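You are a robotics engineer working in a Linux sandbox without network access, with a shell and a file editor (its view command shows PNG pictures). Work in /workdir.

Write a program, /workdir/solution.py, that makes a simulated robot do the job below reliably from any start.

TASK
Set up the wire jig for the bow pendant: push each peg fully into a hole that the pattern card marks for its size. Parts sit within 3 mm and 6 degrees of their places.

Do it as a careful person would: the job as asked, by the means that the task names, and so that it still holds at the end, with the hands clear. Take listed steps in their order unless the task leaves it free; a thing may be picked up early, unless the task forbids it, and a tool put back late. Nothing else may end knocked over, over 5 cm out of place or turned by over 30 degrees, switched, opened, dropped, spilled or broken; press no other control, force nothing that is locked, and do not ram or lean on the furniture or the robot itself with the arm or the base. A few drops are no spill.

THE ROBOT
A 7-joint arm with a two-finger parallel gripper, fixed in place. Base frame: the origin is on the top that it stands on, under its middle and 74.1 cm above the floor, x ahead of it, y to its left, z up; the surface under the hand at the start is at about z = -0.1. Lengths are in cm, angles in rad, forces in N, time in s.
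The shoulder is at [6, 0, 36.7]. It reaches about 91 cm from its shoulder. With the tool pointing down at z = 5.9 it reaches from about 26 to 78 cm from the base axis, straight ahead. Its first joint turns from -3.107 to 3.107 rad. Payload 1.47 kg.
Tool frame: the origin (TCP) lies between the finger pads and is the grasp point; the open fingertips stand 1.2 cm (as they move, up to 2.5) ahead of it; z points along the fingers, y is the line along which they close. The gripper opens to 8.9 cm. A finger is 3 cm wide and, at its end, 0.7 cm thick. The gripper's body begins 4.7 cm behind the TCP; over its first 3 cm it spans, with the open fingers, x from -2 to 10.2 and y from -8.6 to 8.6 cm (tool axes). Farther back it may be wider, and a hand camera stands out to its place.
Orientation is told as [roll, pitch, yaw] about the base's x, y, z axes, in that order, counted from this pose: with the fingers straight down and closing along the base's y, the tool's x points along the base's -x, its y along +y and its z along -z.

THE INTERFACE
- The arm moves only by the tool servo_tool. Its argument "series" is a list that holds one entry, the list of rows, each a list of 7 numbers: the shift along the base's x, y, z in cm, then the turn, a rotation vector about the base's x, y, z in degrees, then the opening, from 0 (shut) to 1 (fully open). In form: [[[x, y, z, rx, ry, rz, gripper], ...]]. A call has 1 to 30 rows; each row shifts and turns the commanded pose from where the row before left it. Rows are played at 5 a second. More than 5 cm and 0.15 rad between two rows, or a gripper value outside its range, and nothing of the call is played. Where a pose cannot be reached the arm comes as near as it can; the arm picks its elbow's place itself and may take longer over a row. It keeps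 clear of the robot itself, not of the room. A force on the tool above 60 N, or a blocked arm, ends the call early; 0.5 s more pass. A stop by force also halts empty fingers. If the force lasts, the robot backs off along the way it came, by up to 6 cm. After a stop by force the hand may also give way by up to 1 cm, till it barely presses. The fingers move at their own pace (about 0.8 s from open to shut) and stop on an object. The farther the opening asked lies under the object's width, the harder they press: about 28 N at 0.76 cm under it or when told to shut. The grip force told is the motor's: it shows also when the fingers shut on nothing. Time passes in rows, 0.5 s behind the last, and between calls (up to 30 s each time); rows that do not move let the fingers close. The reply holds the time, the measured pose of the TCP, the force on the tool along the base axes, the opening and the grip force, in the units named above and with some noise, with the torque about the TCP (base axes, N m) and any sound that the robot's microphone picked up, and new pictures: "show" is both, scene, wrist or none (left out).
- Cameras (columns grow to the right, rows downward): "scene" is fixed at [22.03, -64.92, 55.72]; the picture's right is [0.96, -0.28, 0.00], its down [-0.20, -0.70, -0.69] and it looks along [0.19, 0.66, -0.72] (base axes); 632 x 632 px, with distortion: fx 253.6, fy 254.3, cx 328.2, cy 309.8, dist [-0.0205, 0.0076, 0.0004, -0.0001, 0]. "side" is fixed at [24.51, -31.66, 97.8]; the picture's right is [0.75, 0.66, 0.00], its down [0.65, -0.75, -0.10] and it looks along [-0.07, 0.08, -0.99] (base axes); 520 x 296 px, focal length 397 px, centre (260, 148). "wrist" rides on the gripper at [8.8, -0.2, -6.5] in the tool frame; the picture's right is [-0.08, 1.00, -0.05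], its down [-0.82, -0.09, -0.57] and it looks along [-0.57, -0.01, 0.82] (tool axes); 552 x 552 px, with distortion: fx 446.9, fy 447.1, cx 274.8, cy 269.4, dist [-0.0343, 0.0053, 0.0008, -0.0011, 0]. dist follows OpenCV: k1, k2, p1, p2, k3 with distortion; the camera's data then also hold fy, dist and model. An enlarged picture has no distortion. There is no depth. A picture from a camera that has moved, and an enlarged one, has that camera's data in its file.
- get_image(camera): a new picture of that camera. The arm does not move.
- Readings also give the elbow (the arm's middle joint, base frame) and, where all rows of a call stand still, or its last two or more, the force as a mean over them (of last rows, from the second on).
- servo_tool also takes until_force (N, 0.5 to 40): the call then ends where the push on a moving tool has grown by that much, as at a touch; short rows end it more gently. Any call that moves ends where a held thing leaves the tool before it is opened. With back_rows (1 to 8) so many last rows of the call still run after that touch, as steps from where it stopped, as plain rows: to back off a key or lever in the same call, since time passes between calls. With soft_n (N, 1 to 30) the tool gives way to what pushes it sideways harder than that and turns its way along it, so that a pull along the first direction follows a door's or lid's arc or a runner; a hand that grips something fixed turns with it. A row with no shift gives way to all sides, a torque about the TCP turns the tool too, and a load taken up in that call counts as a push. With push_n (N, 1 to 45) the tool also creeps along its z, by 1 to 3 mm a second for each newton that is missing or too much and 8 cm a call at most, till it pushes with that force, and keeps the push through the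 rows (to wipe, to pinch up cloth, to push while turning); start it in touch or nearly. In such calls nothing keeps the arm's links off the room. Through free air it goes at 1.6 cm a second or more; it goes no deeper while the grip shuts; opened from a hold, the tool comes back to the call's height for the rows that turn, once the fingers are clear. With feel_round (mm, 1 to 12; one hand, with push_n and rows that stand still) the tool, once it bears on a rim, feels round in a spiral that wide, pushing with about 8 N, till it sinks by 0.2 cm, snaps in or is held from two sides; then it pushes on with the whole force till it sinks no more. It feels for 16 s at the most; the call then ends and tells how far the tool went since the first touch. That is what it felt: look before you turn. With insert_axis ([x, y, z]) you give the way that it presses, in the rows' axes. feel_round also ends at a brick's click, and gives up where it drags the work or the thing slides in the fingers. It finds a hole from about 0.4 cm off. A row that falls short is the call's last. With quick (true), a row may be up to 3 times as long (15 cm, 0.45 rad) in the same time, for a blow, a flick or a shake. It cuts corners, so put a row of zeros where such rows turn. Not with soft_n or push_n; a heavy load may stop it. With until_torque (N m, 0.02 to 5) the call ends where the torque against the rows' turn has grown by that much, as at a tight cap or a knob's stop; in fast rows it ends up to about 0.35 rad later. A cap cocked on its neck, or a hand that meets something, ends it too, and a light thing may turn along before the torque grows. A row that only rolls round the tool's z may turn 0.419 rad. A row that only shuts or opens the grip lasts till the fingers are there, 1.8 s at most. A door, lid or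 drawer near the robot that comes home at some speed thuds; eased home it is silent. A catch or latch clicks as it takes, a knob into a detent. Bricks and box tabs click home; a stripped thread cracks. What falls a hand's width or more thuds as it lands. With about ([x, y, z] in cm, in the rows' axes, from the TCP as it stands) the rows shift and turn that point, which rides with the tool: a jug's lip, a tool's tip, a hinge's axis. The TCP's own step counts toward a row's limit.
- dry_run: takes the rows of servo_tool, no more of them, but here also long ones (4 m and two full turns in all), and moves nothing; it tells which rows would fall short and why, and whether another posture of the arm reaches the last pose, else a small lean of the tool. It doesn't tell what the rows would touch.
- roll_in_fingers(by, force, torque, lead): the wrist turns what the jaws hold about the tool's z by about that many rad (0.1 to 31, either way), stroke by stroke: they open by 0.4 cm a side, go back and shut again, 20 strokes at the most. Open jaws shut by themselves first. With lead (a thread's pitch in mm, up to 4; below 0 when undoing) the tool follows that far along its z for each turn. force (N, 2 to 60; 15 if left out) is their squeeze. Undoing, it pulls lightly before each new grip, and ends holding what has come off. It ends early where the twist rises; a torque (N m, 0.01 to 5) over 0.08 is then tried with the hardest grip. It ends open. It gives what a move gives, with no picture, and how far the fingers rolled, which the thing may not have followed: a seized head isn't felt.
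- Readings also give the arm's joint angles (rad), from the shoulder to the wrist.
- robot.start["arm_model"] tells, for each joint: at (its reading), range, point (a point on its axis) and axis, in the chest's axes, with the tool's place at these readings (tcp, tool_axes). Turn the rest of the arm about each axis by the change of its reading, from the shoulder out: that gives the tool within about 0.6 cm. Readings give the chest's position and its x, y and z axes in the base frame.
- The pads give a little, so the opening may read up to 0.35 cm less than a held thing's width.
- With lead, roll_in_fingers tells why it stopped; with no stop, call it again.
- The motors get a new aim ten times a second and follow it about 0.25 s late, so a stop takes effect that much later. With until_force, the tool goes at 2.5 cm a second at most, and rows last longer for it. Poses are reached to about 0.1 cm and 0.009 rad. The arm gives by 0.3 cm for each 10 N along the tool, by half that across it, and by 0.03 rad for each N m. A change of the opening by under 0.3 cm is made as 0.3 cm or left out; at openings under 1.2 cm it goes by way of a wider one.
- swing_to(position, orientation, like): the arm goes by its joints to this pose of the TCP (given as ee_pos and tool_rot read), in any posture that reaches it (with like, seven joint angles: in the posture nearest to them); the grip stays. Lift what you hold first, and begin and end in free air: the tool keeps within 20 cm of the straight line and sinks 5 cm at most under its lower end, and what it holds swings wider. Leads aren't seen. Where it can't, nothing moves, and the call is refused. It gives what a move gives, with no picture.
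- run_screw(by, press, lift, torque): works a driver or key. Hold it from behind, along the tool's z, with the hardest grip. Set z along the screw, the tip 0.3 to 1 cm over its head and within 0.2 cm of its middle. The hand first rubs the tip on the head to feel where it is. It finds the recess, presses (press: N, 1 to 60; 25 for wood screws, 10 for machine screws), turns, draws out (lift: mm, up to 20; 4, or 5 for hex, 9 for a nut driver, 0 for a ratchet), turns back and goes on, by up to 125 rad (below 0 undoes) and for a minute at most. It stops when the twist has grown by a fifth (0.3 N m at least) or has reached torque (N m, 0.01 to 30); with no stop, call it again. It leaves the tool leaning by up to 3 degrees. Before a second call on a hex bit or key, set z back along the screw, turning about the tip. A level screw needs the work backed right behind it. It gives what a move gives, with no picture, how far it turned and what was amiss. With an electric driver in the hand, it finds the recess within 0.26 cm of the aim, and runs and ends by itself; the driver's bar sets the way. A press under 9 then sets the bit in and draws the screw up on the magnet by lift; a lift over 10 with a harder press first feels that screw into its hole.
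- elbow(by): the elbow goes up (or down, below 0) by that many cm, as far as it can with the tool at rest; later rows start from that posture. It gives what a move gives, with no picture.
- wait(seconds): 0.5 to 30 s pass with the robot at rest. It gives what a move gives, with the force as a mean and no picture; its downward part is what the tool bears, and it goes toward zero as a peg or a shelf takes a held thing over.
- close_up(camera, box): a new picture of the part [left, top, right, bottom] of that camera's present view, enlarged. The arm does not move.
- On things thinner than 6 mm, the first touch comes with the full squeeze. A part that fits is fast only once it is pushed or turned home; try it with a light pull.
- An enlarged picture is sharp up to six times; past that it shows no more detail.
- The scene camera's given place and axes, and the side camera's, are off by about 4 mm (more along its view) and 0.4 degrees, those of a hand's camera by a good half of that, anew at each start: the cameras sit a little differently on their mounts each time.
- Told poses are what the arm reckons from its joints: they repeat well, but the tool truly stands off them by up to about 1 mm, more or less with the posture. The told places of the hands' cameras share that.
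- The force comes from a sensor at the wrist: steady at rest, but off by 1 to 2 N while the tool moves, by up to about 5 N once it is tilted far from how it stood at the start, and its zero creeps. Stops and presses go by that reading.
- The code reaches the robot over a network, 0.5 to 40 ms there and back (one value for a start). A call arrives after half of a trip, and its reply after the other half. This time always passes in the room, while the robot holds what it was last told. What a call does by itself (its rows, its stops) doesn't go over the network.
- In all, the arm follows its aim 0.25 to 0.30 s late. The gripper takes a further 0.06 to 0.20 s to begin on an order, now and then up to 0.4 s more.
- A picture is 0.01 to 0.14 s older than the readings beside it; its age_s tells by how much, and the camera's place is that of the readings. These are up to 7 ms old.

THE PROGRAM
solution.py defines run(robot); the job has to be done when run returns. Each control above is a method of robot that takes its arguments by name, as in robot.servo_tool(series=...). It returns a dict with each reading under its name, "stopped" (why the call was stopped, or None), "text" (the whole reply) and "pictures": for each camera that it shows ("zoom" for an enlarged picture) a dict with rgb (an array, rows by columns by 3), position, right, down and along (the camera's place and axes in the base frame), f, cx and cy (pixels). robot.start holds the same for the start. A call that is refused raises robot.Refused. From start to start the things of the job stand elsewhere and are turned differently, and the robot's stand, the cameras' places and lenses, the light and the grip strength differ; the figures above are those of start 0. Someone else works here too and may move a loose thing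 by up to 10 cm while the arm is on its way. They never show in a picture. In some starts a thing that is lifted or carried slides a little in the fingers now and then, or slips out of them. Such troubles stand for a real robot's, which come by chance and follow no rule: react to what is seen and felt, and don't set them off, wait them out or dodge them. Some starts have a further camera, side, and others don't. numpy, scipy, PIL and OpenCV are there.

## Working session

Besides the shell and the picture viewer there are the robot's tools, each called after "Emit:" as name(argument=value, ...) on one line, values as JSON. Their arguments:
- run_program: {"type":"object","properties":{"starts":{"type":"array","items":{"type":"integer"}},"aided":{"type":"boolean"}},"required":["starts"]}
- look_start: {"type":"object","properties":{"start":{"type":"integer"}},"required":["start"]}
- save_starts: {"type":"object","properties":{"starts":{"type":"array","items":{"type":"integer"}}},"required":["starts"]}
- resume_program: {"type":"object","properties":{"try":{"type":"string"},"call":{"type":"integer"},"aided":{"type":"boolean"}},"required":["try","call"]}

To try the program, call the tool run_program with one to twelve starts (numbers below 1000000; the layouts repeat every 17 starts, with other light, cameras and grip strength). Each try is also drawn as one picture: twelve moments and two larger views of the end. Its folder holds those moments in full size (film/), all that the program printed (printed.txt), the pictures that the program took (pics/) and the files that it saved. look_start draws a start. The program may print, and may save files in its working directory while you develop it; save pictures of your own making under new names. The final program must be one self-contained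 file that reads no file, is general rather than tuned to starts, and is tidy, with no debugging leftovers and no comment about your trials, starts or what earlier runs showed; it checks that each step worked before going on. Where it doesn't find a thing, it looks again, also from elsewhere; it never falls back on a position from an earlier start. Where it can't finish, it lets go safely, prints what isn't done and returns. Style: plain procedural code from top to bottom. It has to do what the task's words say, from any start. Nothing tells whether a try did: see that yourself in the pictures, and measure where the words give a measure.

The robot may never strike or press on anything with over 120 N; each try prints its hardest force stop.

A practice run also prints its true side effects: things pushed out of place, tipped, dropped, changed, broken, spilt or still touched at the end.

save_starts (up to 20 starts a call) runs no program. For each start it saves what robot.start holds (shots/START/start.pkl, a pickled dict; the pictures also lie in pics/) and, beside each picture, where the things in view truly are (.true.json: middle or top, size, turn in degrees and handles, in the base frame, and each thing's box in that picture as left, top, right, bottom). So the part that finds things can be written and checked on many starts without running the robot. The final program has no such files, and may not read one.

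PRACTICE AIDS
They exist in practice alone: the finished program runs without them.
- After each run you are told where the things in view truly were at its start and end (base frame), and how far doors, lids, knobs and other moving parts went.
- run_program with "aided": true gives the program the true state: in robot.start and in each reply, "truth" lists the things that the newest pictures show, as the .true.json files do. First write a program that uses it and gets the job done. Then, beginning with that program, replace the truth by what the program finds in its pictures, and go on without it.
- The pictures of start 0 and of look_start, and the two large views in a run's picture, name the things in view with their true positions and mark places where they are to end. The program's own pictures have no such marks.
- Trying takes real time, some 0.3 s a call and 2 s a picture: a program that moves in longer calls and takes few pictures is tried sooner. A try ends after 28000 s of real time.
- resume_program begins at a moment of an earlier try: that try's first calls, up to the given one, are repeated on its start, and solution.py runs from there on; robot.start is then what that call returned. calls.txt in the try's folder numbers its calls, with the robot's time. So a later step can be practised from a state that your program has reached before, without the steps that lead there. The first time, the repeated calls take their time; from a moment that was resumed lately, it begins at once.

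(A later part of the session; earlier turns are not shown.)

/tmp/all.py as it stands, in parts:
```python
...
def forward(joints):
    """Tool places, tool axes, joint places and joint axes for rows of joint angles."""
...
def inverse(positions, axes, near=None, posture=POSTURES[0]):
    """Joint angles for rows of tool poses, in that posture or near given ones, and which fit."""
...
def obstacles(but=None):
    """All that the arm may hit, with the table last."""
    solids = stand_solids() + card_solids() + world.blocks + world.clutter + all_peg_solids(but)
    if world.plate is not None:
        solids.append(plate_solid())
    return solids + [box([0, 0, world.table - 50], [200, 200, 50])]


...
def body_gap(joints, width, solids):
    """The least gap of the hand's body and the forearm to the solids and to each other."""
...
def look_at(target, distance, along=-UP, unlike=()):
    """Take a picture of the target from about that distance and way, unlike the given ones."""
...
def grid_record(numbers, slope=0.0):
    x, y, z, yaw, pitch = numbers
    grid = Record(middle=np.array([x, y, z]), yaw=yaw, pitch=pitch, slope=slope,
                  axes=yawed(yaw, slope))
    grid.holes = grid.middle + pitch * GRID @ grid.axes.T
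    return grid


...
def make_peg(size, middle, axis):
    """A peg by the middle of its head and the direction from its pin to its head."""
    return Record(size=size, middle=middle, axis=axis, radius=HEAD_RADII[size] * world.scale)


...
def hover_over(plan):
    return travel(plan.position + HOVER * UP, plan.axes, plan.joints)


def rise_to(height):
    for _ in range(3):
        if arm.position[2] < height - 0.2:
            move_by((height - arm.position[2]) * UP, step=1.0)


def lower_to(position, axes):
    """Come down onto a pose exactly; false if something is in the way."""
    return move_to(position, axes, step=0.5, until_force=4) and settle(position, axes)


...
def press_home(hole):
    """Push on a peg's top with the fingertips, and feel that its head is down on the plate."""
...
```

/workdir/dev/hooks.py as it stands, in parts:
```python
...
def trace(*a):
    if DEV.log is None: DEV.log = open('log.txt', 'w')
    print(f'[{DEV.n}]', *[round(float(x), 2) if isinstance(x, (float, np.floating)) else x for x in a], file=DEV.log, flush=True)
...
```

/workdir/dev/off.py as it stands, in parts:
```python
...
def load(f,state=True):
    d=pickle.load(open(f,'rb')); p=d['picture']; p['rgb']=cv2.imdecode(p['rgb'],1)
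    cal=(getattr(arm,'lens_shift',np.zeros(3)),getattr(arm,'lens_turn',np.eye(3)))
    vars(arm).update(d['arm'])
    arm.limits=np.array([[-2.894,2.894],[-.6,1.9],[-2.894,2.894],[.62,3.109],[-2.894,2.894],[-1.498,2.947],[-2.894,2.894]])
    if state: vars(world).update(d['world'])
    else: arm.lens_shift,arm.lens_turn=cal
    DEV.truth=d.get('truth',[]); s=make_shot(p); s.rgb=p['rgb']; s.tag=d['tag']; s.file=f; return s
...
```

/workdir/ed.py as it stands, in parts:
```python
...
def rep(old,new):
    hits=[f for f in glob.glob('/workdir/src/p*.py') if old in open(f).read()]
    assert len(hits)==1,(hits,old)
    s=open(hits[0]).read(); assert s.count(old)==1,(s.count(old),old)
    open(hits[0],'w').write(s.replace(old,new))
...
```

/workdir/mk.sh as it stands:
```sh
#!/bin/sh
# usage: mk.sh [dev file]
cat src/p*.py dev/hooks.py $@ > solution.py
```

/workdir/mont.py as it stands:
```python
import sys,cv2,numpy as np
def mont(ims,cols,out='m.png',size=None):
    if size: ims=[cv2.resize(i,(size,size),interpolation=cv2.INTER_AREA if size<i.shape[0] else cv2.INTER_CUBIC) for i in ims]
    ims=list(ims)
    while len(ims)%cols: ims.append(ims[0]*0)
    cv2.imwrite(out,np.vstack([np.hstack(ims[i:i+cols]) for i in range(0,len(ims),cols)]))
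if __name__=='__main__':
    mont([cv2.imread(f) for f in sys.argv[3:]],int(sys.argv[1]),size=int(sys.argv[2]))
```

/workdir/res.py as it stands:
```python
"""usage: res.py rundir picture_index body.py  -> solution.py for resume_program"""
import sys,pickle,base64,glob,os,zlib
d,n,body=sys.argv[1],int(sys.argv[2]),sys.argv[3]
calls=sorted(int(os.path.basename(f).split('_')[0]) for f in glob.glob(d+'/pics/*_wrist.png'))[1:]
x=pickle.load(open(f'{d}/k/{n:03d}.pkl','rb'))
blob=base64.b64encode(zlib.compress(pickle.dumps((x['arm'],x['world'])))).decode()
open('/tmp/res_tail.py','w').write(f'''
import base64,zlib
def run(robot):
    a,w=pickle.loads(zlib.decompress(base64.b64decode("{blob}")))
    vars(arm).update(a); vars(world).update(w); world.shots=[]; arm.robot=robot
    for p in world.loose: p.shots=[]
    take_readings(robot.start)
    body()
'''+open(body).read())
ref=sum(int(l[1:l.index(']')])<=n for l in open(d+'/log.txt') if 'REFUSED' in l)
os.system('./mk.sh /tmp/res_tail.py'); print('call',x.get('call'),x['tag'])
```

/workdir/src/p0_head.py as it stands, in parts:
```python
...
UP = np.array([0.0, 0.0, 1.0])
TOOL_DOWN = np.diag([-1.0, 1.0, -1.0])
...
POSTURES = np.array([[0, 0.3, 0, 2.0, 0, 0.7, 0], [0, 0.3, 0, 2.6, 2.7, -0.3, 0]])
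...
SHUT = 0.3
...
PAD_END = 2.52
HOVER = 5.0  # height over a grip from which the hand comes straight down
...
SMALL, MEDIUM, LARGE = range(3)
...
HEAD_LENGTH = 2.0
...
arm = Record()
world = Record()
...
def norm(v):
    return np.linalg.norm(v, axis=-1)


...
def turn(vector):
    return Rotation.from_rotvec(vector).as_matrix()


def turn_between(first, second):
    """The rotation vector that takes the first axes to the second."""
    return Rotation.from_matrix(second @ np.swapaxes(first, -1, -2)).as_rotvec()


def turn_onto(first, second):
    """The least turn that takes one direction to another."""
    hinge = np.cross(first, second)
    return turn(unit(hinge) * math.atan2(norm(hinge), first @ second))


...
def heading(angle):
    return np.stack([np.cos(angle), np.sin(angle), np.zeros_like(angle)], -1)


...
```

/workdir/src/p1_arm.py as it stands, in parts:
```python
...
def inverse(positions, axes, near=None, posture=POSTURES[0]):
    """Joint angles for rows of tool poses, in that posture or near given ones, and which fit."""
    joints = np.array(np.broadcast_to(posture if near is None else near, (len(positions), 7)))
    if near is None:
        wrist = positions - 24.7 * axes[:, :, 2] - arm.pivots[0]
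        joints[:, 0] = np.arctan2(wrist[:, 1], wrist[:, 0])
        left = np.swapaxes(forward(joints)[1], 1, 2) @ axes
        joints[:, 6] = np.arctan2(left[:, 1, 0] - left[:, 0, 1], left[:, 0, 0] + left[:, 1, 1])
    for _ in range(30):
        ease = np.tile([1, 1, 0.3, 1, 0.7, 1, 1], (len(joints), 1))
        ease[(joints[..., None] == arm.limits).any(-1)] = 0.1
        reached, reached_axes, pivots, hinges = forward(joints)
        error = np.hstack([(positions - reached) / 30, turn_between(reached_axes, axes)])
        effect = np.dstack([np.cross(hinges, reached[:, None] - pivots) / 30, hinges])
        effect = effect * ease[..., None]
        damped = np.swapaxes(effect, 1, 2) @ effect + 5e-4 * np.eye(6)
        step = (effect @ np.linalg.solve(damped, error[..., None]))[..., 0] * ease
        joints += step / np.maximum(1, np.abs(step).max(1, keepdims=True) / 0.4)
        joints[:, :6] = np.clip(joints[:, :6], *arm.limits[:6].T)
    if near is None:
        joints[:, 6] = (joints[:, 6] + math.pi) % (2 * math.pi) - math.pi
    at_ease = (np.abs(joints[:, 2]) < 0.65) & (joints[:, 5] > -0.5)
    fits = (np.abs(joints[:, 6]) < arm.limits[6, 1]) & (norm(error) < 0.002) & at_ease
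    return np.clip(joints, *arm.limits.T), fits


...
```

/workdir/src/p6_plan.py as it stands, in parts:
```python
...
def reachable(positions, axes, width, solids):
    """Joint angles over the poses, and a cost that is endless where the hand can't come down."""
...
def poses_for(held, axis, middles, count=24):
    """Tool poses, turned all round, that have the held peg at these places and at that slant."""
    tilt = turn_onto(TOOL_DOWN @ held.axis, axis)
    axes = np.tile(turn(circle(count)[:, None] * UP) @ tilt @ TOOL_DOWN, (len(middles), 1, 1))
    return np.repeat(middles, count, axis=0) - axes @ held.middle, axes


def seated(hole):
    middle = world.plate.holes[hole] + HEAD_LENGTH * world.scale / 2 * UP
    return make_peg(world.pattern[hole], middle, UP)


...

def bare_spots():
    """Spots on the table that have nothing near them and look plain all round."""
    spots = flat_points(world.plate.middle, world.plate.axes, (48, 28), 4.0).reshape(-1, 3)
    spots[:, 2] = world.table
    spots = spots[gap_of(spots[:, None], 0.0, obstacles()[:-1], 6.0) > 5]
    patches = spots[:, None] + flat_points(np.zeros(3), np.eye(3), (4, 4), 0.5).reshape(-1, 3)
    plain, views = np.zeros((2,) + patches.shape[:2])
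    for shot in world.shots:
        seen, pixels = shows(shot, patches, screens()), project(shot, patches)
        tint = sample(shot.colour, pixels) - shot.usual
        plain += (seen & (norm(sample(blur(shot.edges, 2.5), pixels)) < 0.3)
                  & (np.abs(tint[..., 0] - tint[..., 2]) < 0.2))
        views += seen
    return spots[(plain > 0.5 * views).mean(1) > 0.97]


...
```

```bash
cd /workdir && export OMP_NUM_THREADS=1 OPENBLAS_NUM_THREADS=1 && cat > /tmp/t1.py <<'E'
exec(open('/workdir/dev/off.py').read())
s=load('/workdir/runs/021_start16/k/029.pkl')
print(arm.width, arm.opening, world.placed-world.pressed, world.clutter)
hole=list(world.placed-world.pressed)[0]
under_tips = make_peg(SMALL, (PAD_END + HEAD_LENGTH * world.scale / 2) * UP, -UP)
positions, axes = poses_for(under_tips, UP, [seated(hole).middle])
for w in (0.3,8.87):
    joints, costs = reachable(positions, axes, w, obstacles())
    print(costs)
for post in POSTURES:
    low, fits = inverse(positions, axes, posture=post)
    high, fh = inverse(positions + HOVER * UP, axes, low)
    print(fits, fh, body_gap(low,0.3,obstacles()), low[:4])
s=load('/workdir/runs/021_start16/k/026.pkl')
print(arm.width, arm.opening, world.placed-world.pressed, world.clutter)
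d=pickle.load(open('/workdir/runs/021_start16/k/026.pkl','rb')); print(d['arm']['limits'])
E
python3 /tmp/t1.py
```

```text
8.83 8.87 {27} [namespace(centre=array([ 0.  ,  0.  , -0.41]), half=array([200. , 200. ,   5.5]), axes=array([[1., 0., 0.],
       [0., 1., 0.],
       [0., 0., 1.]]), is_round=False)]
[inf inf inf inf inf inf inf inf inf inf inf inf inf inf inf inf inf inf inf inf inf inf inf inf]
[inf inf inf inf inf inf inf inf inf inf inf inf inf inf inf inf inf inf inf inf inf inf inf inf]
[False False False False False False False False False False False False False False False False False False False False False False False False] [False False False False False False False False False False False False False False False False False False False False False False False False] [-2.34 -2.34 -2.34 -2.34 -2.34 -2.34 -2.34 -2.34 -2.34 -2.34 -2.34 -2.34 -2.34 -2.34 -2.34 -2.34 -2.34 -2.34 -2.34 -2.34 -2.34 -2.34 -2.34 -2.34] [[-0.57  0.08  0.    3.11  0.   -0.11  2.57]
 [-0.57  0.08  0.    3.11  0.   -0.11  2.31]
 [-0.57  0.08  0.    3.11  0.   -0.11  2.05]
 [-0.57  0.08  0.    3.11  0.   -0.11  1.78]]
[ True  True  True  True  True  True  True  True  True  True  True False False  True  True  True  True  True  True  True  True  True  True  True] [False False False False False False False False False False False False False False False False False False False False False False False False] [-0.01 -0.01  0.3   1.58  1.74  1.45  1.34  1.45  1.74  1.74  1.74  1.74  1.74  1.74  1.74  1.74  1.74  1.45  1.34  1.45  1.32 -0.07 -0.5  -0.01] [[-0.61  0.3   0.13  2.7   2.89 -0.15 -0.24]
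 [-0.61  0.3   0.13  2.7   2.89 -0.15 -0.5 ]
 [-0.61  0.3   0.13  2.7   2.89 -0.15 -0.76]
 [-0.61  0.3   0.13  2.7   2.89 -0.15 -1.03]]
1.2 0.4134854692053471 set() [namespace(centre=array([31.46, 17.73,  0.58]), half=array([4.42, 4.42, 1.33]), axes=array([[ 0.46,  0.89,  0.  ],
       [-0.89,  0.46,  0.  ],
       [ 0.  ,  0.  ,  1.  ]]), is_round=False), namespace(centre=array([31.46, 17.73,  3.18]), half=array([2.6, 2.6, 1.6]), axes=array([[ 0.46,  0.89,  0.  ],
       [-0.89,  0.46,  0.  ],
       [ 0.  ,  0.  ,  1.  ]]), is_round=False)]
[[-2.89  2.89]
 [-0.6   1.9 ]
 [-2.89  2.89]
 [ 0.62  3.11]
 [-2.89  2.89]
 [-1.5   2.95]
 [-2.89  2.89]]
```

```bash
cd /workdir && export OMP_NUM_THREADS=1 OPENBLAS_NUM_THREADS=1 && cat > /tmp/t1.py <<'E'
exec(open('/workdir/dev/off.py').read())
s=load('/workdir/runs/021_start16/k/026.pkl')
print(arm.pivots, arm.hinges)
for r in np.arange(13,26,0.5):
    pos=np.array([arm.pivots[0]*[1,1,0]+r*heading(np.array(-0.5))+5.7*UP]); axes=TOOL_DOWN[None]
    out=[]
    for post in POSTURES:
        low, fits = inverse(pos, axes, posture=post)
        high, fh = inverse(pos + HOVER * UP, axes, low)
        out+= [fits[0], fh[0], low[0], high[0], norm(forward(high)[0]-pos-HOVER*UP)[0].round(2)]
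    print(r,*out)
E
python3 /tmp/t1.py; for d in runs/019_* runs/020_*; do echo $d $(grep -c "NO PRESS POSE" $d/log.txt); done
```

```text
[[  5.98   0.01  36.69]
 [  5.98   0.01  36.69]
 [  1.    10.87  63.45]
 [  3.34   6.68  65.58]
 [ 18.92 -22.82  54.62]
 [ 18.92 -22.82  54.62]
 [ 22.41 -29.57  44.92]] [[ 0.    0.    1.  ]
 [ 0.91  0.42  0.  ]
 [-0.17  0.37  0.91]
 [ 0.88  0.48 -0.03]
 [ 0.39 -0.76 -0.51]
 [ 0.89  0.46  0.  ]
 [ 0.   -0.   -1.  ]]
13.0 False False [-0.5   0.06  0.53  3.09  1.96 -0.01  1.22] [-0.5  -0.6   0.41  3.11  0.57  0.57  2.45] 12.9 True False [-0.39  0.2   0.06  2.9   2.84 -0.04 -0.04] [ 0.49 -0.09 -0.86  2.93  2.89 -0.28 -0.13] 0.0
13.5 True False [-0.22  0.19  0.06  2.94  2.5  -0.02  0.48] [-2.35  0.13  2.04  2.93  2.74 -0.3   0.08] 0.0 True False [-0.41  0.21  0.06  2.88  2.86 -0.05 -0.06] [ 0.62 -0.08 -0.99  2.91  2.89 -0.29 -0.14] 0.0
14.0 True False [-0.23  0.19  0.08  2.93  2.45 -0.02  0.53] [-2.29  0.1   1.95  2.9   2.82 -0.29 -0.03] 0.0 True False [-0.43  0.22  0.07  2.87  2.87 -0.06 -0.09] [-2.29  0.1   1.95  2.9   2.82 -0.29 -0.03] 0.01
14.5 True False [-0.07  0.17 -0.01  2.97  2.24  0.    0.82] [-0.6  -0.6   0.55  3.11  0.72  0.56  2.34] 11.66 True False [-0.45  0.23  0.08  2.85  2.88 -0.07 -0.12] [-2.19  0.07  1.8   2.87  2.89 -0.29 -0.14] 0.01
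15.0 True False [ 0.2   0.16 -0.22  3.    2.07  0.04  1.05] [-0.65 -0.6   0.62  3.11  0.79  0.56  2.3 ] 11.05 True False [-0.46  0.24  0.08  2.83  2.89 -0.08 -0.14] [-2.02  0.07  1.63  2.86  2.89 -0.3  -0.15] 0.01
15.5 True False [ 0.46  0.17 -0.46  3.02  1.95  0.08  1.19] [-0.71 -0.6   0.7   3.11  0.86  0.56  2.24] 10.24 True False [-0.47  0.24  0.09  2.81  2.89 -0.09 -0.14] [-1.84  0.07  1.45  2.84  2.89 -0.3  -0.15] 0.0
16.0 False False [-0.5  -0.01 -0.    3.11 -0.   -0.11  2.64] [-0.77 -0.6   0.75  3.11  0.9   0.56  2.2 ] 9.36 True False [-0.48  0.25  0.09  2.8   2.89 -0.1  -0.15] [-1.68  0.08  1.29  2.82  2.89 -0.31 -0.16] 0.0
16.5 False False [-0.5   0.01  0.    3.11 -0.   -0.12  2.64] [-0.64 -0.6   0.4   3.11  0.5   0.49  2.39] 10.73 True False [-0.49  0.26  0.1   2.78  2.89 -0.1  -0.15] [-1.54  0.08  1.14  2.81  2.89 -0.31 -0.16] 0.0
17.0 False False [-0.5   0.04  0.    3.11  0.   -0.13  2.64] [-0.85 -0.6   0.8   3.11  0.91  0.55  2.16] 7.97 True False [-0.5   0.27  0.11  2.76  2.89 -0.11 -0.16] [-1.42  0.09  1.02  2.79  2.89 -0.31 -0.17] 0.0
17.5 False False [-0.5   0.05  0.    3.11  0.   -0.13  2.64] [-1.   -0.6   0.99  3.11  1.07  0.58  2.05] 5.65 True False [-0.51  0.28  0.11  2.75  2.89 -0.12 -0.16] [-1.32  0.1   0.92  2.77  2.89 -0.32 -0.17] 0.0
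18.0 False False [-0.5   0.07  0.01  3.11  0.   -0.13  2.64] [-0.93 -0.53  0.85  3.11  0.93  0.5   2.12] 5.79 True False [-0.52  0.28  0.12  2.73  2.89 -0.13 -0.16] [-1.24  0.11  0.83  2.76  2.89 -0.32 -0.17] 0.0
18.5 False False [-0.5   0.08  0.01  3.11  0.   -0.12  2.64] [-0.8  -0.46  0.61  3.11  0.69  0.41  2.25] 6.25 True False [-0.53  0.29  0.12  2.71  2.89 -0.14 -0.17] [-1.17  0.11  0.76  2.74  2.89 -0.33 -0.18] 0.0
19.0 False False [-0.5   0.09  0.    3.11  0.   -0.12  2.64] [-0.66 -0.42  0.34  3.11  0.4   0.35  2.41] 6.43 True False [-0.53  0.3   0.12  2.7   2.89 -0.15 -0.17] [-1.11  0.12  0.7   2.72  2.89 -0.33 -0.18] 0.0
19.5 False False [-0.5   0.1   0.    3.11  0.   -0.11  2.64] [-0.57 -0.38  0.15  3.11  0.18  0.32  2.54] 5.87 True False [-0.54  0.31  0.13  2.68  2.89 -0.16 -0.17] [-1.06  0.13  0.65  2.7   2.89 -0.34 -0.18] 0.0
20.0 False False [-0.5   0.11  0.    3.11  0.   -0.1   2.64] [-0.53 -0.34  0.06  3.11  0.06  0.3   2.6 ] 4.89 True True [-0.55  0.32  0.13  2.66  2.89 -0.17 -0.18] [-1.02  0.15  0.61  2.69  2.89 -0.35 -0.18] 0.0
20.5 False False [-0.5   0.11  0.    3.11  0.   -0.1   2.64] [-0.51 -0.32  0.02  3.11  0.02  0.29  2.63] 3.84 True True [-0.55  0.33  0.13  2.65  2.89 -0.18 -0.18] [-0.99  0.16  0.57  2.67  2.89 -0.35 -0.19] 0.0
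21.0 False False [-0.5   0.12  0.    3.11 -0.   -0.09  2.64] [-0.5  -0.29  0.01  3.11  0.01  0.28  2.64] 2.81 True True [-0.56  0.34  0.14  2.63  2.89 -0.19 -0.18] [-0.96  0.17  0.54  2.65  2.89 -0.36 -0.19] 0.0
21.5 True False [-0.5   0.12  0.    3.1  -0.   -0.08  2.64] [-0.5  -0.27  0.    3.11  0.    0.27  2.64] 1.8 True True [-0.56  0.34  0.14  2.61  2.89 -0.2  -0.19] [-0.93  0.18  0.52  2.63  2.89 -0.36 -0.19] 0.0
22.0 True False [-0.5   0.13  0.    3.08 -0.   -0.07  2.64] [-0.5  -0.25  0.    3.11  0.    0.27  2.64] 0.81 True True [-0.57  0.35  0.14  2.59  2.89 -0.2  -0.19] [-0.91  0.19  0.49  2.62  2.89 -0.37 -0.2 ] 0.0
22.5 True True [-0.5   0.13  0.    3.06 -0.   -0.06  2.64] [-0.5  -0.23  0.    3.11  0.    0.26  2.64] 0.0 True True [-0.57  0.36  0.15  2.58  2.89 -0.21 -0.19] [-0.89  0.2   0.47  2.6   2.89 -0.38 -0.2 ] 0.0
23.0 True True [-0.5   0.14  0.    3.05  0.   -0.05  2.64] [-0.5  -0.21  0.    3.09  0.    0.26  2.64] 0.0 True True [-0.58  0.37  0.15  2.56  2.89 -0.22 -0.19] [-0.87  0.21  0.45  2.58  2.89 -0.38 -0.2 ] 0.0
23.5 True True [-0.5   0.15  0.    3.03  0.   -0.04  2.64] [-0.5  -0.19  0.    3.07  0.    0.26  2.64] 0.0 True True [-0.58  0.38  0.15  2.54  2.89 -0.23 -0.2 ] [-0.86  0.22  0.44  2.56  2.89 -0.39 -0.2 ] 0.0
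24.0 True True [-0.5   0.15  0.    3.02  0.   -0.03  2.64] [-0.5  -0.18  0.    3.06  0.    0.26  2.64] 0.0 True True [-0.58  0.39  0.16  2.52  2.89 -0.24 -0.2 ] [-0.85  0.23  0.42  2.55  2.89 -0.4  -0.2 ] 0.0
24.5 True True [-0.5   0.16  0.    3.    0.   -0.02  2.64] [-0.5  -0.16  0.    3.04  0.    0.26  2.64] 0.0 True True [-0.59  0.4   0.16  2.51  2.89 -0.25 -0.2 ] [-0.83  0.24  0.41  2.53  2.89 -0.4  -0.21] 0.0
25.0 True True [-0.5   0.17  0.    2.99  0.   -0.01  2.64] [-0.5  -0.14 -0.    3.02 -0.    0.26  2.64] 0.0 True True [-0.59  0.41  0.16  2.49  2.89 -0.26 -0.2 ] [-0.82  0.25  0.4   2.51  2.89 -0.41 -0.21] 0.0
25.5 True True [-0.5   0.17  0.    2.97  0.   -0.    2.64] [-0.5  -0.13 -0.    3.01 -0.    0.26  2.64] 0.0 True True [-0.59  0.42  0.16  2.47  2.89 -0.27 -0.21] [-0.81  0.27  0.39  2.49  2.89 -0.42 -0.21] 0.0
runs/019_start3 0
runs/019_start4 0
runs/019_start5 0
runs/019_start6 0
runs/019_start7 0
runs/019_start8 0
runs/020_start0 0
runs/020_start10 0
runs/020_start11 0
runs/020_start12 0
runs/020_start13 0
runs/020_start14 0
runs/020_start15 0
runs/020_start16 0
```

```bash
cd /workdir && export OMP_NUM_THREADS=1 OPENBLAS_NUM_THREADS=1 && ls shots/0 shots/0/pics; cat > /tmp/t1.py <<'E'
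import json,glob,numpy as np,math
rows=[]
for d in glob.glob('/workdir/shots/*'):
    T=[]
    for f in glob.glob(d+'/pics/*.true.json')+glob.glob(d+'/*.true.json'):
        j=json.load(open(f)); T+= j if isinstance(j,list) else j.get('things',[])
    p=[t for t in T if 'plate' in t['name']]
    if not p: print(d,'no plate'); continue
    p=p[0]; y=math.radians(p['yaw']); R=np.array([[math.cos(y),-math.sin(y)],[math.sin(y),math.cos(y)]])
    names="A3 A7 D1 D9 E4 E6 A5 C5 D3 D7 B2 B8".split()
    H=np.array([[int(n[1])-5,2-'ABCDE'.index(n[0])] for n in names])*2.2*p['size'][0]/23.1@R.T+p['centre'][:2]
    r=np.linalg.norm(H-[6,0],axis=1); n=int(d.split('/')[-1])
    rows.append((n%17,n,np.round(p['centre'],1),p['yaw'],round(r.min(),1),round(r.max(),1)))
for r in sorted(rows,key=lambda r:r[:2]): print(*r)
E
python3 /tmp/t1.py; grep -h "over\|PICK" runs/0{19,20}_*/log.txt | grep -E " -?(2\.[6-9]|3\.0)[0-9]* +-0\.[0-9]+ +-?[0-9.]+ *\]$" | head -20
```

```text
shots/0:
pics
start.pkl

shots/0/pics:
000_scene.json
000_scene.png
000_scene.true.json
000_side.json
000_side.png
000_side.true.json
000_wrist.json
000_wrist.png
000_wrist.true.json
0 0 [ 29.6 -13.7   0.7] -91.0 22.2 33.1
0 17 [ 29.6 -13.7   0.7] -91.0 22.2 33.1
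0 34 [ 29.6 -13.7   0.7] -91.0 22.2 33.1
1 1 [54.6 20.5  0.1] 3.0 43.7 60.6
1 18 [54.6 20.5  0.1] 3.0 43.7 60.6
1 35 [54.6 20.5  0.1] 3.0 43.7 60.6
1 52 [54.6 20.5  0.1] 3.0 43.7 60.6
2 2 [ 27.9 -21.8   0.7] -90.0 23.6 37.2
2 19 [ 27.9 -21.8   0.7] -90.0 23.6 37.2
3 3 [ 31.5 -14.8   0.1] -92.0 24.4 35.4
3 20 [ 31.5 -14.8   0.1] -92.0 24.4 35.4
4 4 [ 24.8 -30.    0.6] -88.0 27.4 41.9
4 21 [ 24.8 -30.    0.6] -88.0 27.4 41.9
5 5 [48.6 30.5  0.1] 176.0 46.4 60.1
5 22 [48.6 30.5  0.1] 176.0 46.4 60.1
6 6 [53.1 21.9  0.3] -1.0 43.5 58.9
6 23 [53.1 21.9  0.3] -1.0 43.5 58.9
7 7 [ 31.4 -35.6  -0.2] 168.0 36.6 49.7
7 24 [ 31.4 -35.6  -0.2] 168.0 36.6 49.7
8 8 [25.6 34.1  0.1] -79.0 32.0 45.4
8 25 [25.6 34.1  0.1] -79.0 32.0 45.4
9 9 [31.2 24.6  0.5] 91.0 29.5 42.5
9 26 [31.2 24.6  0.5] 91.0 29.5 42.5
10 10 [ 31.5 -27.3   0. ] -86.0 29.8 43.6
10 27 [ 31.5 -27.3   0. ] -86.0 29.8 43.6
11 11 [ 29.3 -14.2   0.4] -92.0 22.2 33.1
11 28 [ 29.3 -14.2   0.4] -92.0 22.2 33.1
12 12 [ 27.9 -28.7   0.4] -100.0 28.9 42.4
12 29 [ 27.9 -28.7   0.4] -100.0 28.9 42.4
13 13 [ 33.2 -32.7   0.6] -90.0 34.9 48.8
13 30 [ 33.2 -32.7   0.6] -90.0 34.9 48.8
14 14 [ 27.9 -21.1  -0.1] -91.0 23.3 36.7
14 31 [ 27.9 -21.1  -0.1] -91.0 23.3 36.7
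15 15 [ 14.1 -32.    0.1] -134.0 27.5 38.8
15 32 [ 14.1 -32.    0.1] -134.0 27.5 38.8
16 16 [ 22.4 -19.4   0.4] -101.0 18.9 31.7
16 33 [ 22.4 -19.4   0.4] -101.0 18.9 31.7
[23] PICK 1 [26.06 -1.54  0.08] [-0.07 -1.   -0.  ] cost 6.48 seat [-0.4 -0.   2. ] [-1.    0.    0.07] [ 0.09  0.27  0.09  2.68  2.72 -0.23  2.24]
[36] PICK 0 [26.46 12.42 -0.11] [-0.22  0.97  0.  ] cost 6.71 seat [ 0.6  -0.    2.07] [-1. -0.  0.] [ 0.44  0.35  0.2   2.53  2.89 -0.28 -0.93]
[26] PICK 0 [23.48 -0.79  0.6 ] [ 0.07 -1.   -0.  ] cost 6.62 seat [-0.6   0.    2.07] [-1. -0.  0.] [-0.16  0.19  0.25  2.76  2.89 -0.2   1.83]
[87]   over E6 err [-0.03 -0.01  0.15] tilt 0/0 [-0.94  0.28  0.34  2.53  2.88 -0.36  0.68]
[68]   over E4 err [0.07 0.02 0.01] tilt 0/1 [-0.85  0.25  0.39  2.6   2.83 -0.32 -2.28]
[82]   over D1 err [ 0.05 -0.02  0.02] tilt 0/1 [-0.02  0.18  0.07  2.68  2.67 -0.28  1.81]
[34] PICK 0 [28.73 -1.05  0.23] [-0.03  1.    0.  ] cost 6.49 seat [0.   0.   2.14] [-1.   -0.   -0.07] [ 0.05  0.31  0.11  2.59  2.75 -0.27 -1.07]
[34] PICK 2 [25.06  6.26  0.26] [-0.07  1.    0.  ] cost 6.39 seat [0.6  0.   1.93] [-0.99 -0.   -0.14] [ 0.59  0.32  0.08  2.64  2.64 -0.29 -0.48]
[54]   over D3 err [-0.04 -0.04 -0.14] tilt 1/0 [-1.05  0.22  0.4   2.64  2.86 -0.31  2.22]
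[61]   over E4 err [ 0.02 -0.04 -0.09] tilt 0/0 [-0.44  0.28 -0.03  2.62  2.65 -0.43  2.62]
```

```bash
cd /workdir && export OMP_NUM_THREADS=1 OPENBLAS_NUM_THREADS=1 && cat ed.py && python3 - <<'E'
exec(open('ed.py').read())
rep("at_ease = (np.abs(joints[:, 2]) < 0.65) & (joints[:, 5] > -0.5)",
    "at_ease = (np.abs(joints[:, 2]) < np.where(np.abs(joints[:, 4]) > 2.8, 1.4, 0.65)) & (joints[:, 5] > -0.5)")
E
cat > dev/b4.py <<'E'
_tr = take_readings
def take_readings(reply):
    r=_tr(reply); trace('   at', reply['clock'], arm.position, arm.joints, np.degrees(turn_between(arm.axes, arm.axes*0+ turn_onto(arm.axes[:,2],-UP)@arm.axes)), reply['stopped']); return r
def body():
    world.clutter=[]
    trace(press_home(27))
    for r in (17.5,16):
        mid=arm.pivots[0]*[1,1,0]+r*heading(np.array(-0.3))+2.2*UP
        under_tips = make_peg(SMALL, (PAD_END + HEAD_LENGTH * world.scale / 2) * UP, -UP)
        positions, axes = poses_for(under_tips, UP, [mid])
        joints, costs = reachable(positions, axes, arm.width, obstacles())
        best = np.argmin(costs + 0.3 * norm(joints - arm.joints))
        plan = Record(position=positions[best], axes=axes[best], joints=joints[best])
        trace('r',r,costs[best],plan)
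        if np.isfinite(costs[best]) and hover_over(plan):
            trace(lower_to(plan.position+0.3*UP, plan.axes))
            rise_to(plan.position[2]+HOVER)
    look_at(world.plate.middle, 40)
E
python3 res.py runs/021_start16 29 dev/b4.py; grep -n "" runs/021_start16/calls.txt | sed -n '615,620p'
```

```text
import glob,re
def rep(old,new):
    hits=[f for f in glob.glob('/workdir/src/p*.py') if old in open(f).read()]
    assert len(hits)==1,(hits,old)
    s=open(hits[0]).read(); assert s.count(old)==1,(s.count(old),old)
    open(hits[0],'w').write(s.replace(old,new))
def fn(name,new):
    """replace a whole top-level function"""
    pat=re.compile(r'^def '+name+r'\(.*?(?=^\S|\Z)',re.S|re.M)
    hits=[f for f in glob.glob('/workdir/src/p*.py') if re.search(r'^def '+name+r'\(',open(f).read(),re.M)]
    assert len(hits)==1,(hits,name)
    s=open(hits[0]).read(); i=re.search(r'^def '+name+r'\(',s,re.M).start()
    m=re.search(r'^\S',s[i+4:][s[i+4:].index('\n'):],re.M)
    j=len(s) if m is None else i+4+s[i+4:].index('\n')+m.start()
    body=new.strip('\n')+('\n' if m is None else '\n\n\n') if new.strip() else ''
    s=s[:i]+body+s[j:]
    open(hits[0],'w').write(s.rstrip('\n')+'\n')
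call 121 survey
615:615 1066.8 s swing_to
616:616 1069.2 s servo_tool
617:617 1069.9 s servo_tool
618:618 1071.4 s swing_to
619:619 1072.2 s servo_tool
620:620 1074.5 s swing_to
```

Emit:
resume_program(try="021_start16", call=738, aided=true)

```text
start 16: the program ran to its end; ended at 1369 s after 28 calls; force stops 0; side effects: none; picture: runs/022_start16/film.png
truly, at the start (base frame, cm): wire jig plate middle [22.4, -19.4, 0.4], turned -101.0 degrees; small peg middle [31.4, 8.1, 0.2], turned -10.0 degrees; medium peg middle [35.1, 3.3, 1.0], turned -91.0 degrees; small peg middle [30.0, -6.3, 0.2], turned 176.0 degrees; large peg middle [20.8, 7.3, 1.0], turned -87.0 degrees; small peg middle [26.6, 6.6, 1.0], turned -77.0 degrees; medium peg middle [33.8, -5.5, 1.0], turned 148.0 degrees; medium peg middle [22.9, -48.1, 1.0], turned -54.0 degrees; small peg middle [16.3, -34.3, 1.0], turned -127.0 degrees; large peg middle [29.5, -35.5, 1.0], turned 127.0 degrees; small peg middle [31.0, -39.6, 1.0], turned 87.0 degrees; medium peg middle [8.0, -43.8, 0.4], turned 85.0 degrees; small peg middle [40.2, -45.3, 0.2], turned 75.0 degrees; right peg block middle [19.7, -41.2, 0.5], turned -95.0 degrees; pattern card middle [45.5, -23.4, 12.8], turned -96.0 degrees; left peg block middle [23.5, 0.7, 0.5], turned -95.0 degrees
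truly, at the end (base frame, cm): wire jig plate middle [22.4, -19.4, 0.4], turned -101.0 degrees; small peg middle [18.5, -27.8, 1.8], turned 170.0 degrees; medium peg middle [19.4, -23.3, 1.8], turned -151.0 degrees; small peg middle [17.6, -20.7, 1.8], turned -72.0 degrees; large peg middle [25.9, -13.2, 1.8], turned -131.0 degrees; small peg middle [18.4, -16.3, 1.8], turned -92.0 degrees; medium peg middle [26.8, -20.2, 1.8], turned 103.0 degrees; medium peg middle [21.1, -14.5, 1.8], turned 66.0 degrees; small peg middle [27.7, -15.8, 1.8], turned 144.0 degrees; large peg middle [23.4, -26.4, 1.8], turned 97.0 degrees; small peg middle [26.0, -24.6, 1.8], turned 101.0 degrees; medium peg middle [22.4, -19.4, 1.8], turned -36.0 degrees; small peg middle [21.9, -10.1, 1.8], turned 96.0 degrees; pattern card middle [45.5, -23.4, 12.8], turned -96.0 degrees; left peg block middle [23.4, 0.7, 0.5], turned -95.0 degrees; right peg block middle [19.7, -41.2, 0.5], turned -95.0 degrees
```

```bash
cd /workdir && cut -c1-190 runs/022_start16/log.txt
```

```text
[0]    at 1322.3 [ 32.05 -13.16  17.6 ] [-0.16 -0.04 -0.01  2.6  -0.52  1.01  1.86] [ 21.74 -23.49   0.  ] None
[0]    at 1324.7 [ 32.05 -13.16  17.59] [-0.16 -0.04 -0.01  2.6  -0.52  1.01  1.86] [ 21.74 -23.49   0.  ] None
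[0]   way [array([ 31., -17.,  25.]), array([ 20., -10.,  19.]), array([ 22., -10.,  11.])]
[0]    at 1326.4 [ 31.43 -16.88  24.86] [-0.3  -0.3  -0.03  2.59 -0.43  1.1   1.57] [ 16.8  -17.92   0.  ] None
[0]    at 1328.1 [ 43.12 -10.01  25.7 ] [-0.2  -0.31 -0.18  2.63  0.38  0.65  1.71] [-11.3   15.97  -0.  ] None
[0]    at 1329.8 [ 45.96 -18.68  28.82] [-0.14 -0.31 -0.28  2.68  1.23  0.21  1.83] [ 0.47 42.81  0.  ] None
[0]    at 1331.5 [ 33.38 -23.92  23.51] [-0.07 -0.31 -0.38  2.72  2.06 -0.24  1.96] [20.46 27.92  0.  ] None
[0]    at 1333.2 [19.72 -9.95 19.39] [ 0.06 -0.33 -0.54  2.76  2.88 -0.68  2.1 ] [-0.08  0.08  0.  ] None
[0]    at 1334.6 [ 19.92 -12.87  15.84] [-0.55 -0.1   0.07  2.74  2.88 -0.51  2.12] [ 7.04 -3.06  0.  ] None
[0]    at 1336.1 [ 21.97 -10.18  10.75] [-1.19  0.12  0.72  2.72  2.89 -0.33  2.12] [0.16 0.   0.  ] None
[0]    at 1338.2 [ 21.99 -10.23   6.98] [-0.82  0.25  0.44  2.74  2.6  -0.2   2.49] [-0.16  0.    0.  ] None
[0]    at 1339.0 [ 21.87 -10.15   7.  ] [-0.82  0.25  0.43  2.75  2.6  -0.2   2.5 ] [-0.16  0.    0.  ] None
[0]    at 1339.8 [ 21.89 -10.28   6.88] [-0.81  0.26  0.43  2.74  2.6  -0.2   2.5 ] [-0.16  0.    0.  ] None
[0]    at 1340.5 [ 21.96 -10.22   6.97] [-0.75  0.24  0.39  2.75  2.58 -0.19  2.53] [ 0.53  0.04 -0.  ] None
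[0]    at 1341.5 [ 21.97 -10.22   6.97] [-0.75  0.24  0.39  2.75  2.58 -0.19  2.53] [0.65 0.09 0.  ] None
[0] STOP stopped in row 19: the force on the tool changed by as much as was asked; the commanded pose now lies on the row's line, as far along as the tool got
[0]    at 1345.8 [ 21.96 -10.17   5.72] [-0.59  0.28  0.25  2.75  2.54 -0.14  2.6 ] [0.57 0.   0.  ] stopped in row 19: the force on the tool changed by as much as was asked; the commanded p
[0]    at 1347.7 [ 21.85 -10.07   5.68] [-0.58  0.28  0.24  2.75  2.54 -0.13  2.6 ] [ 0.57 -0.16  0.  ] None
[0]   press -0.07 [-0.95  1.97  9.48] [-0.11  0.1  -0.04]
[0]    at 1349.1 [ 21.84 -10.07   5.68] [-0.56  0.28  0.22  2.76  2.54 -0.13  2.61] [0.77 0.05 0.  ] None
[0]   press -0.07 [ 0.14 -0.58 12.46] [-0.12  0.1  -0.04]
[0]    at 1350.5 [ 21.83 -10.06   5.68] [-0.54  0.28  0.21  2.76  2.54 -0.12  2.61] [ 0.93  0.21 -0.  ] None
[0]   press -0.07 [ 0.42 -1.53 19.74] [-0.13  0.11 -0.04]
[0]    at 1351.8 [ 21.83 -10.06   5.68] [-0.53  0.28  0.2   2.76  2.54 -0.12  2.62] [ 0.93  0.21 -0.  ] None
[0]   press -0.07 [ 0.24 -0.81 27.56] [-0.13  0.11 -0.04]
[0]   PRESSED True -0.07 12 27.56 [-0.13  0.11 -0.04]
[0] STOP stopped in row 2: the held thing left the tool; the commanded pose is now the measured one
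[0]    at 1353.3 [ 21.86 -10.07   5.75] [-0.58  0.28  0.24  2.76  2.54 -0.13  2.6 ] [0.57 0.   0.  ] stopped in row 2: the held thing left the tool; the commanded pose is now the measured on
[0]    at 1355.1 [ 21.86 -10.08  10.76] [-1.16  0.11  0.7   2.73  2.89 -0.33  2.13] [ 0.73  0.01 -0.  ] None
[0] True
[0] r 17.5 inf namespace(position=array([22.7 , -5.16,  5.73]), axes=array([[-1.,  0.,  0.],
       [ 0.,  1.,  0.],
       [ 0.,  0., -1.]]), joints=array([-1.13,  0.1 ,  0.93,  2.77,  2.89, -0.32,  0.03]))
[0] r 16 inf namespace(position=array([21.27, -4.72,  5.73]), axes=array([[-1.,  0.,  0.],
       [ 0.,  1.,  0.],
       [ 0.,  0., -1.]]), joints=array([-1.5 ,  0.08,  1.31,  2.82,  2.89, -0.31,  0.04]))
[0]   way None
[0]   way None
[0]   way None
[0]   way [array([ 20., -14.,  18.]), array([ 30., -17.,  32.])]
[0]    at 1358.2 [ 20.43 -14.43  14.94] [-0.5  -0.04 -0.06  2.7   2.89 -0.47  2.  ] [ 6.01 -2.31  0.  ] None
[0]    at 1359.8 [ 19.98 -14.48  17.97] [ 0.09 -0.19 -0.77  2.67  2.89 -0.61  1.87] [ 0.85  0.21 -0.  ] None
[0]    at 1361.5 [ 34.59 -28.18  23.76] [ 0.02 -0.25 -0.62  2.62  2.08 -0.14  1.98] [20.96 31.13  0.  ] None
[0]    at 1363.2 [ 48.   -20.83  32.33] [-0.11 -0.3  -0.41  2.57  1.26  0.35  2.09] [-3.57 48.89 -0.  ] None
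[0]    at 1364.8 [ 44.08 -10.25  31.12] [-0.24 -0.36 -0.2   2.52  0.46  0.85  2.18] [-17.22  18.78   0.  ] None
[0]    at 1366.5 [ 30.43 -17.1   31.76] [-0.38 -0.41  0.02  2.48 -0.33  1.32  2.27] [ 13.33 -18.5   -0.  ] None
[0]    at 1368.5 [ 30.44 -17.05  31.76] [-0.38 -0.41  0.02  2.48 -0.34  1.32  2.27] [ 13.48 -18.61  -0.  ] None
[0]    at 1369.2 [ 30.44 -17.05  31.76] [-0.38 -0.41  0.02  2.48 -0.34  1.32  2.27] [ 13.48 -18.61  -0.  ] None
```

```bash
cd /workdir && export OMP_NUM_THREADS=1 OPENBLAS_NUM_THREADS=1 && python3 - <<'E'
exec(open('ed.py').read())
rep('''def bare_spots():''','''def plan_press(hole):
    """The pose with the shut fingertips on a seated peg; if need be, leaning on one's edge."""
    for lean in (0, 0.2, 0.4):
        axis, touch = turn([lean, 0, 0]) @ -UP, np.array([0, -0.85 * (lean > 0), PAD_END])
        under_tips = make_peg(SMALL, touch - HEAD_LENGTH * world.scale / 2 * axis, axis)
        positions, axes = poses_for(under_tips, UP, [seated(hole).middle])
        joints, costs = reachable(positions, axes, SHUT, obstacles())
        best = np.argmin(costs + 0.3 * norm(joints - arm.joints))
        if np.isfinite(costs[best]):
            return Record(position=positions[best], axes=axes[best], joints=joints[best])
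    return None


def bare_spots():''')
rep('''    under_tips = make_peg(SMALL, (PAD_END + HEAD_LENGTH * world.scale / 2) * UP, -UP)
    positions, axes = poses_for(under_tips, UP, [seated(hole).middle])
    joints, costs = reachable(positions, axes, arm.width, obstacles())
    best = np.argmin(costs + 0.3 * norm(joints - arm.joints))
    plan = Record(position=positions[best], axes=axes[best], joints=joints[best])
    if np.isinf(costs[best]) or not hover_over(plan):
''','''    plan = plan_press(hole)
    if plan is None or not hover_over(plan):
''')
E
cat > /tmp/t1.py <<'E'
exec(open('/workdir/dev/off.py').read())
s=load('/workdir/runs/021_start16/k/026.pkl')
world.placed=set(); P=world.plate
for ang in (0,-0.3,-0.6,-1.0,-1.5):
  o=[]
  for r in np.arange(13,23,1):
    pos=arm.pivots[0]*[1,1,0]+r*heading(np.array(ang))
    m=P.middle+(pos-P.holes[27])*[1,1,0]
    world.plate=grid_record([*m,P.yaw,P.pitch])
    p=plan_press(27)
    o.append((int(r), p and (round(math.acos(min(1,-p.axes[2,2])),1), round(float(p.joints[4]),1))))
  print(ang,o)
E
python3 /tmp/t1.py
```

```text
0 [(13, (0.2, 2.8)), (14, (0.2, 2.8)), (15, (0.2, 2.7)), (16, (0.2, 2.6)), (17, (0.2, 2.6)), (18, (0.0, 2.9)), (19, (0.0, 2.9)), (20, (0.0, 2.9)), (21, (0.0, 2.9)), (22, (0.0, 2.9))]
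-0.3 [(13, (0.2, 2.8)), (14, (0.2, 2.7)), (15, (0.2, 2.6)), (16, (0.2, 2.6)), (17, (0.2, 2.6)), (18, (0.0, 2.9)), (19, (0.0, 2.9)), (20, (0.0, 2.9)), (21, (0.0, 2.9)), (22, (0.0, 2.9))]
-0.6 [(13, None), (14, (0.4, 2.5)), (15, (0.2, 2.6)), (16, (0.2, 2.6)), (17, (0.2, 2.6)), (18, (0.0, 2.9)), (19, (0.0, 2.9)), (20, (0.0, 2.9)), (21, (0.0, 2.9)), (22, (0.0, 2.9))]
-1.0 [(13, None), (14, None), (15, None), (16, None), (17, None), (18, None), (19, (0.0, 2.9)), (20, (0.0, 2.9)), (21, (0.0, 2.9)), (22, (0.0, 2.9))]
-1.5 [(13, None), (14, None), (15, None), (16, None), (17, (0.2, 2.6)), (18, (0.0, 2.9)), (19, (0.0, 2.9)), (20, (0.0, 2.9)), (21, (0.0, 2.9)), (22, (0.0, 2.9))]
```

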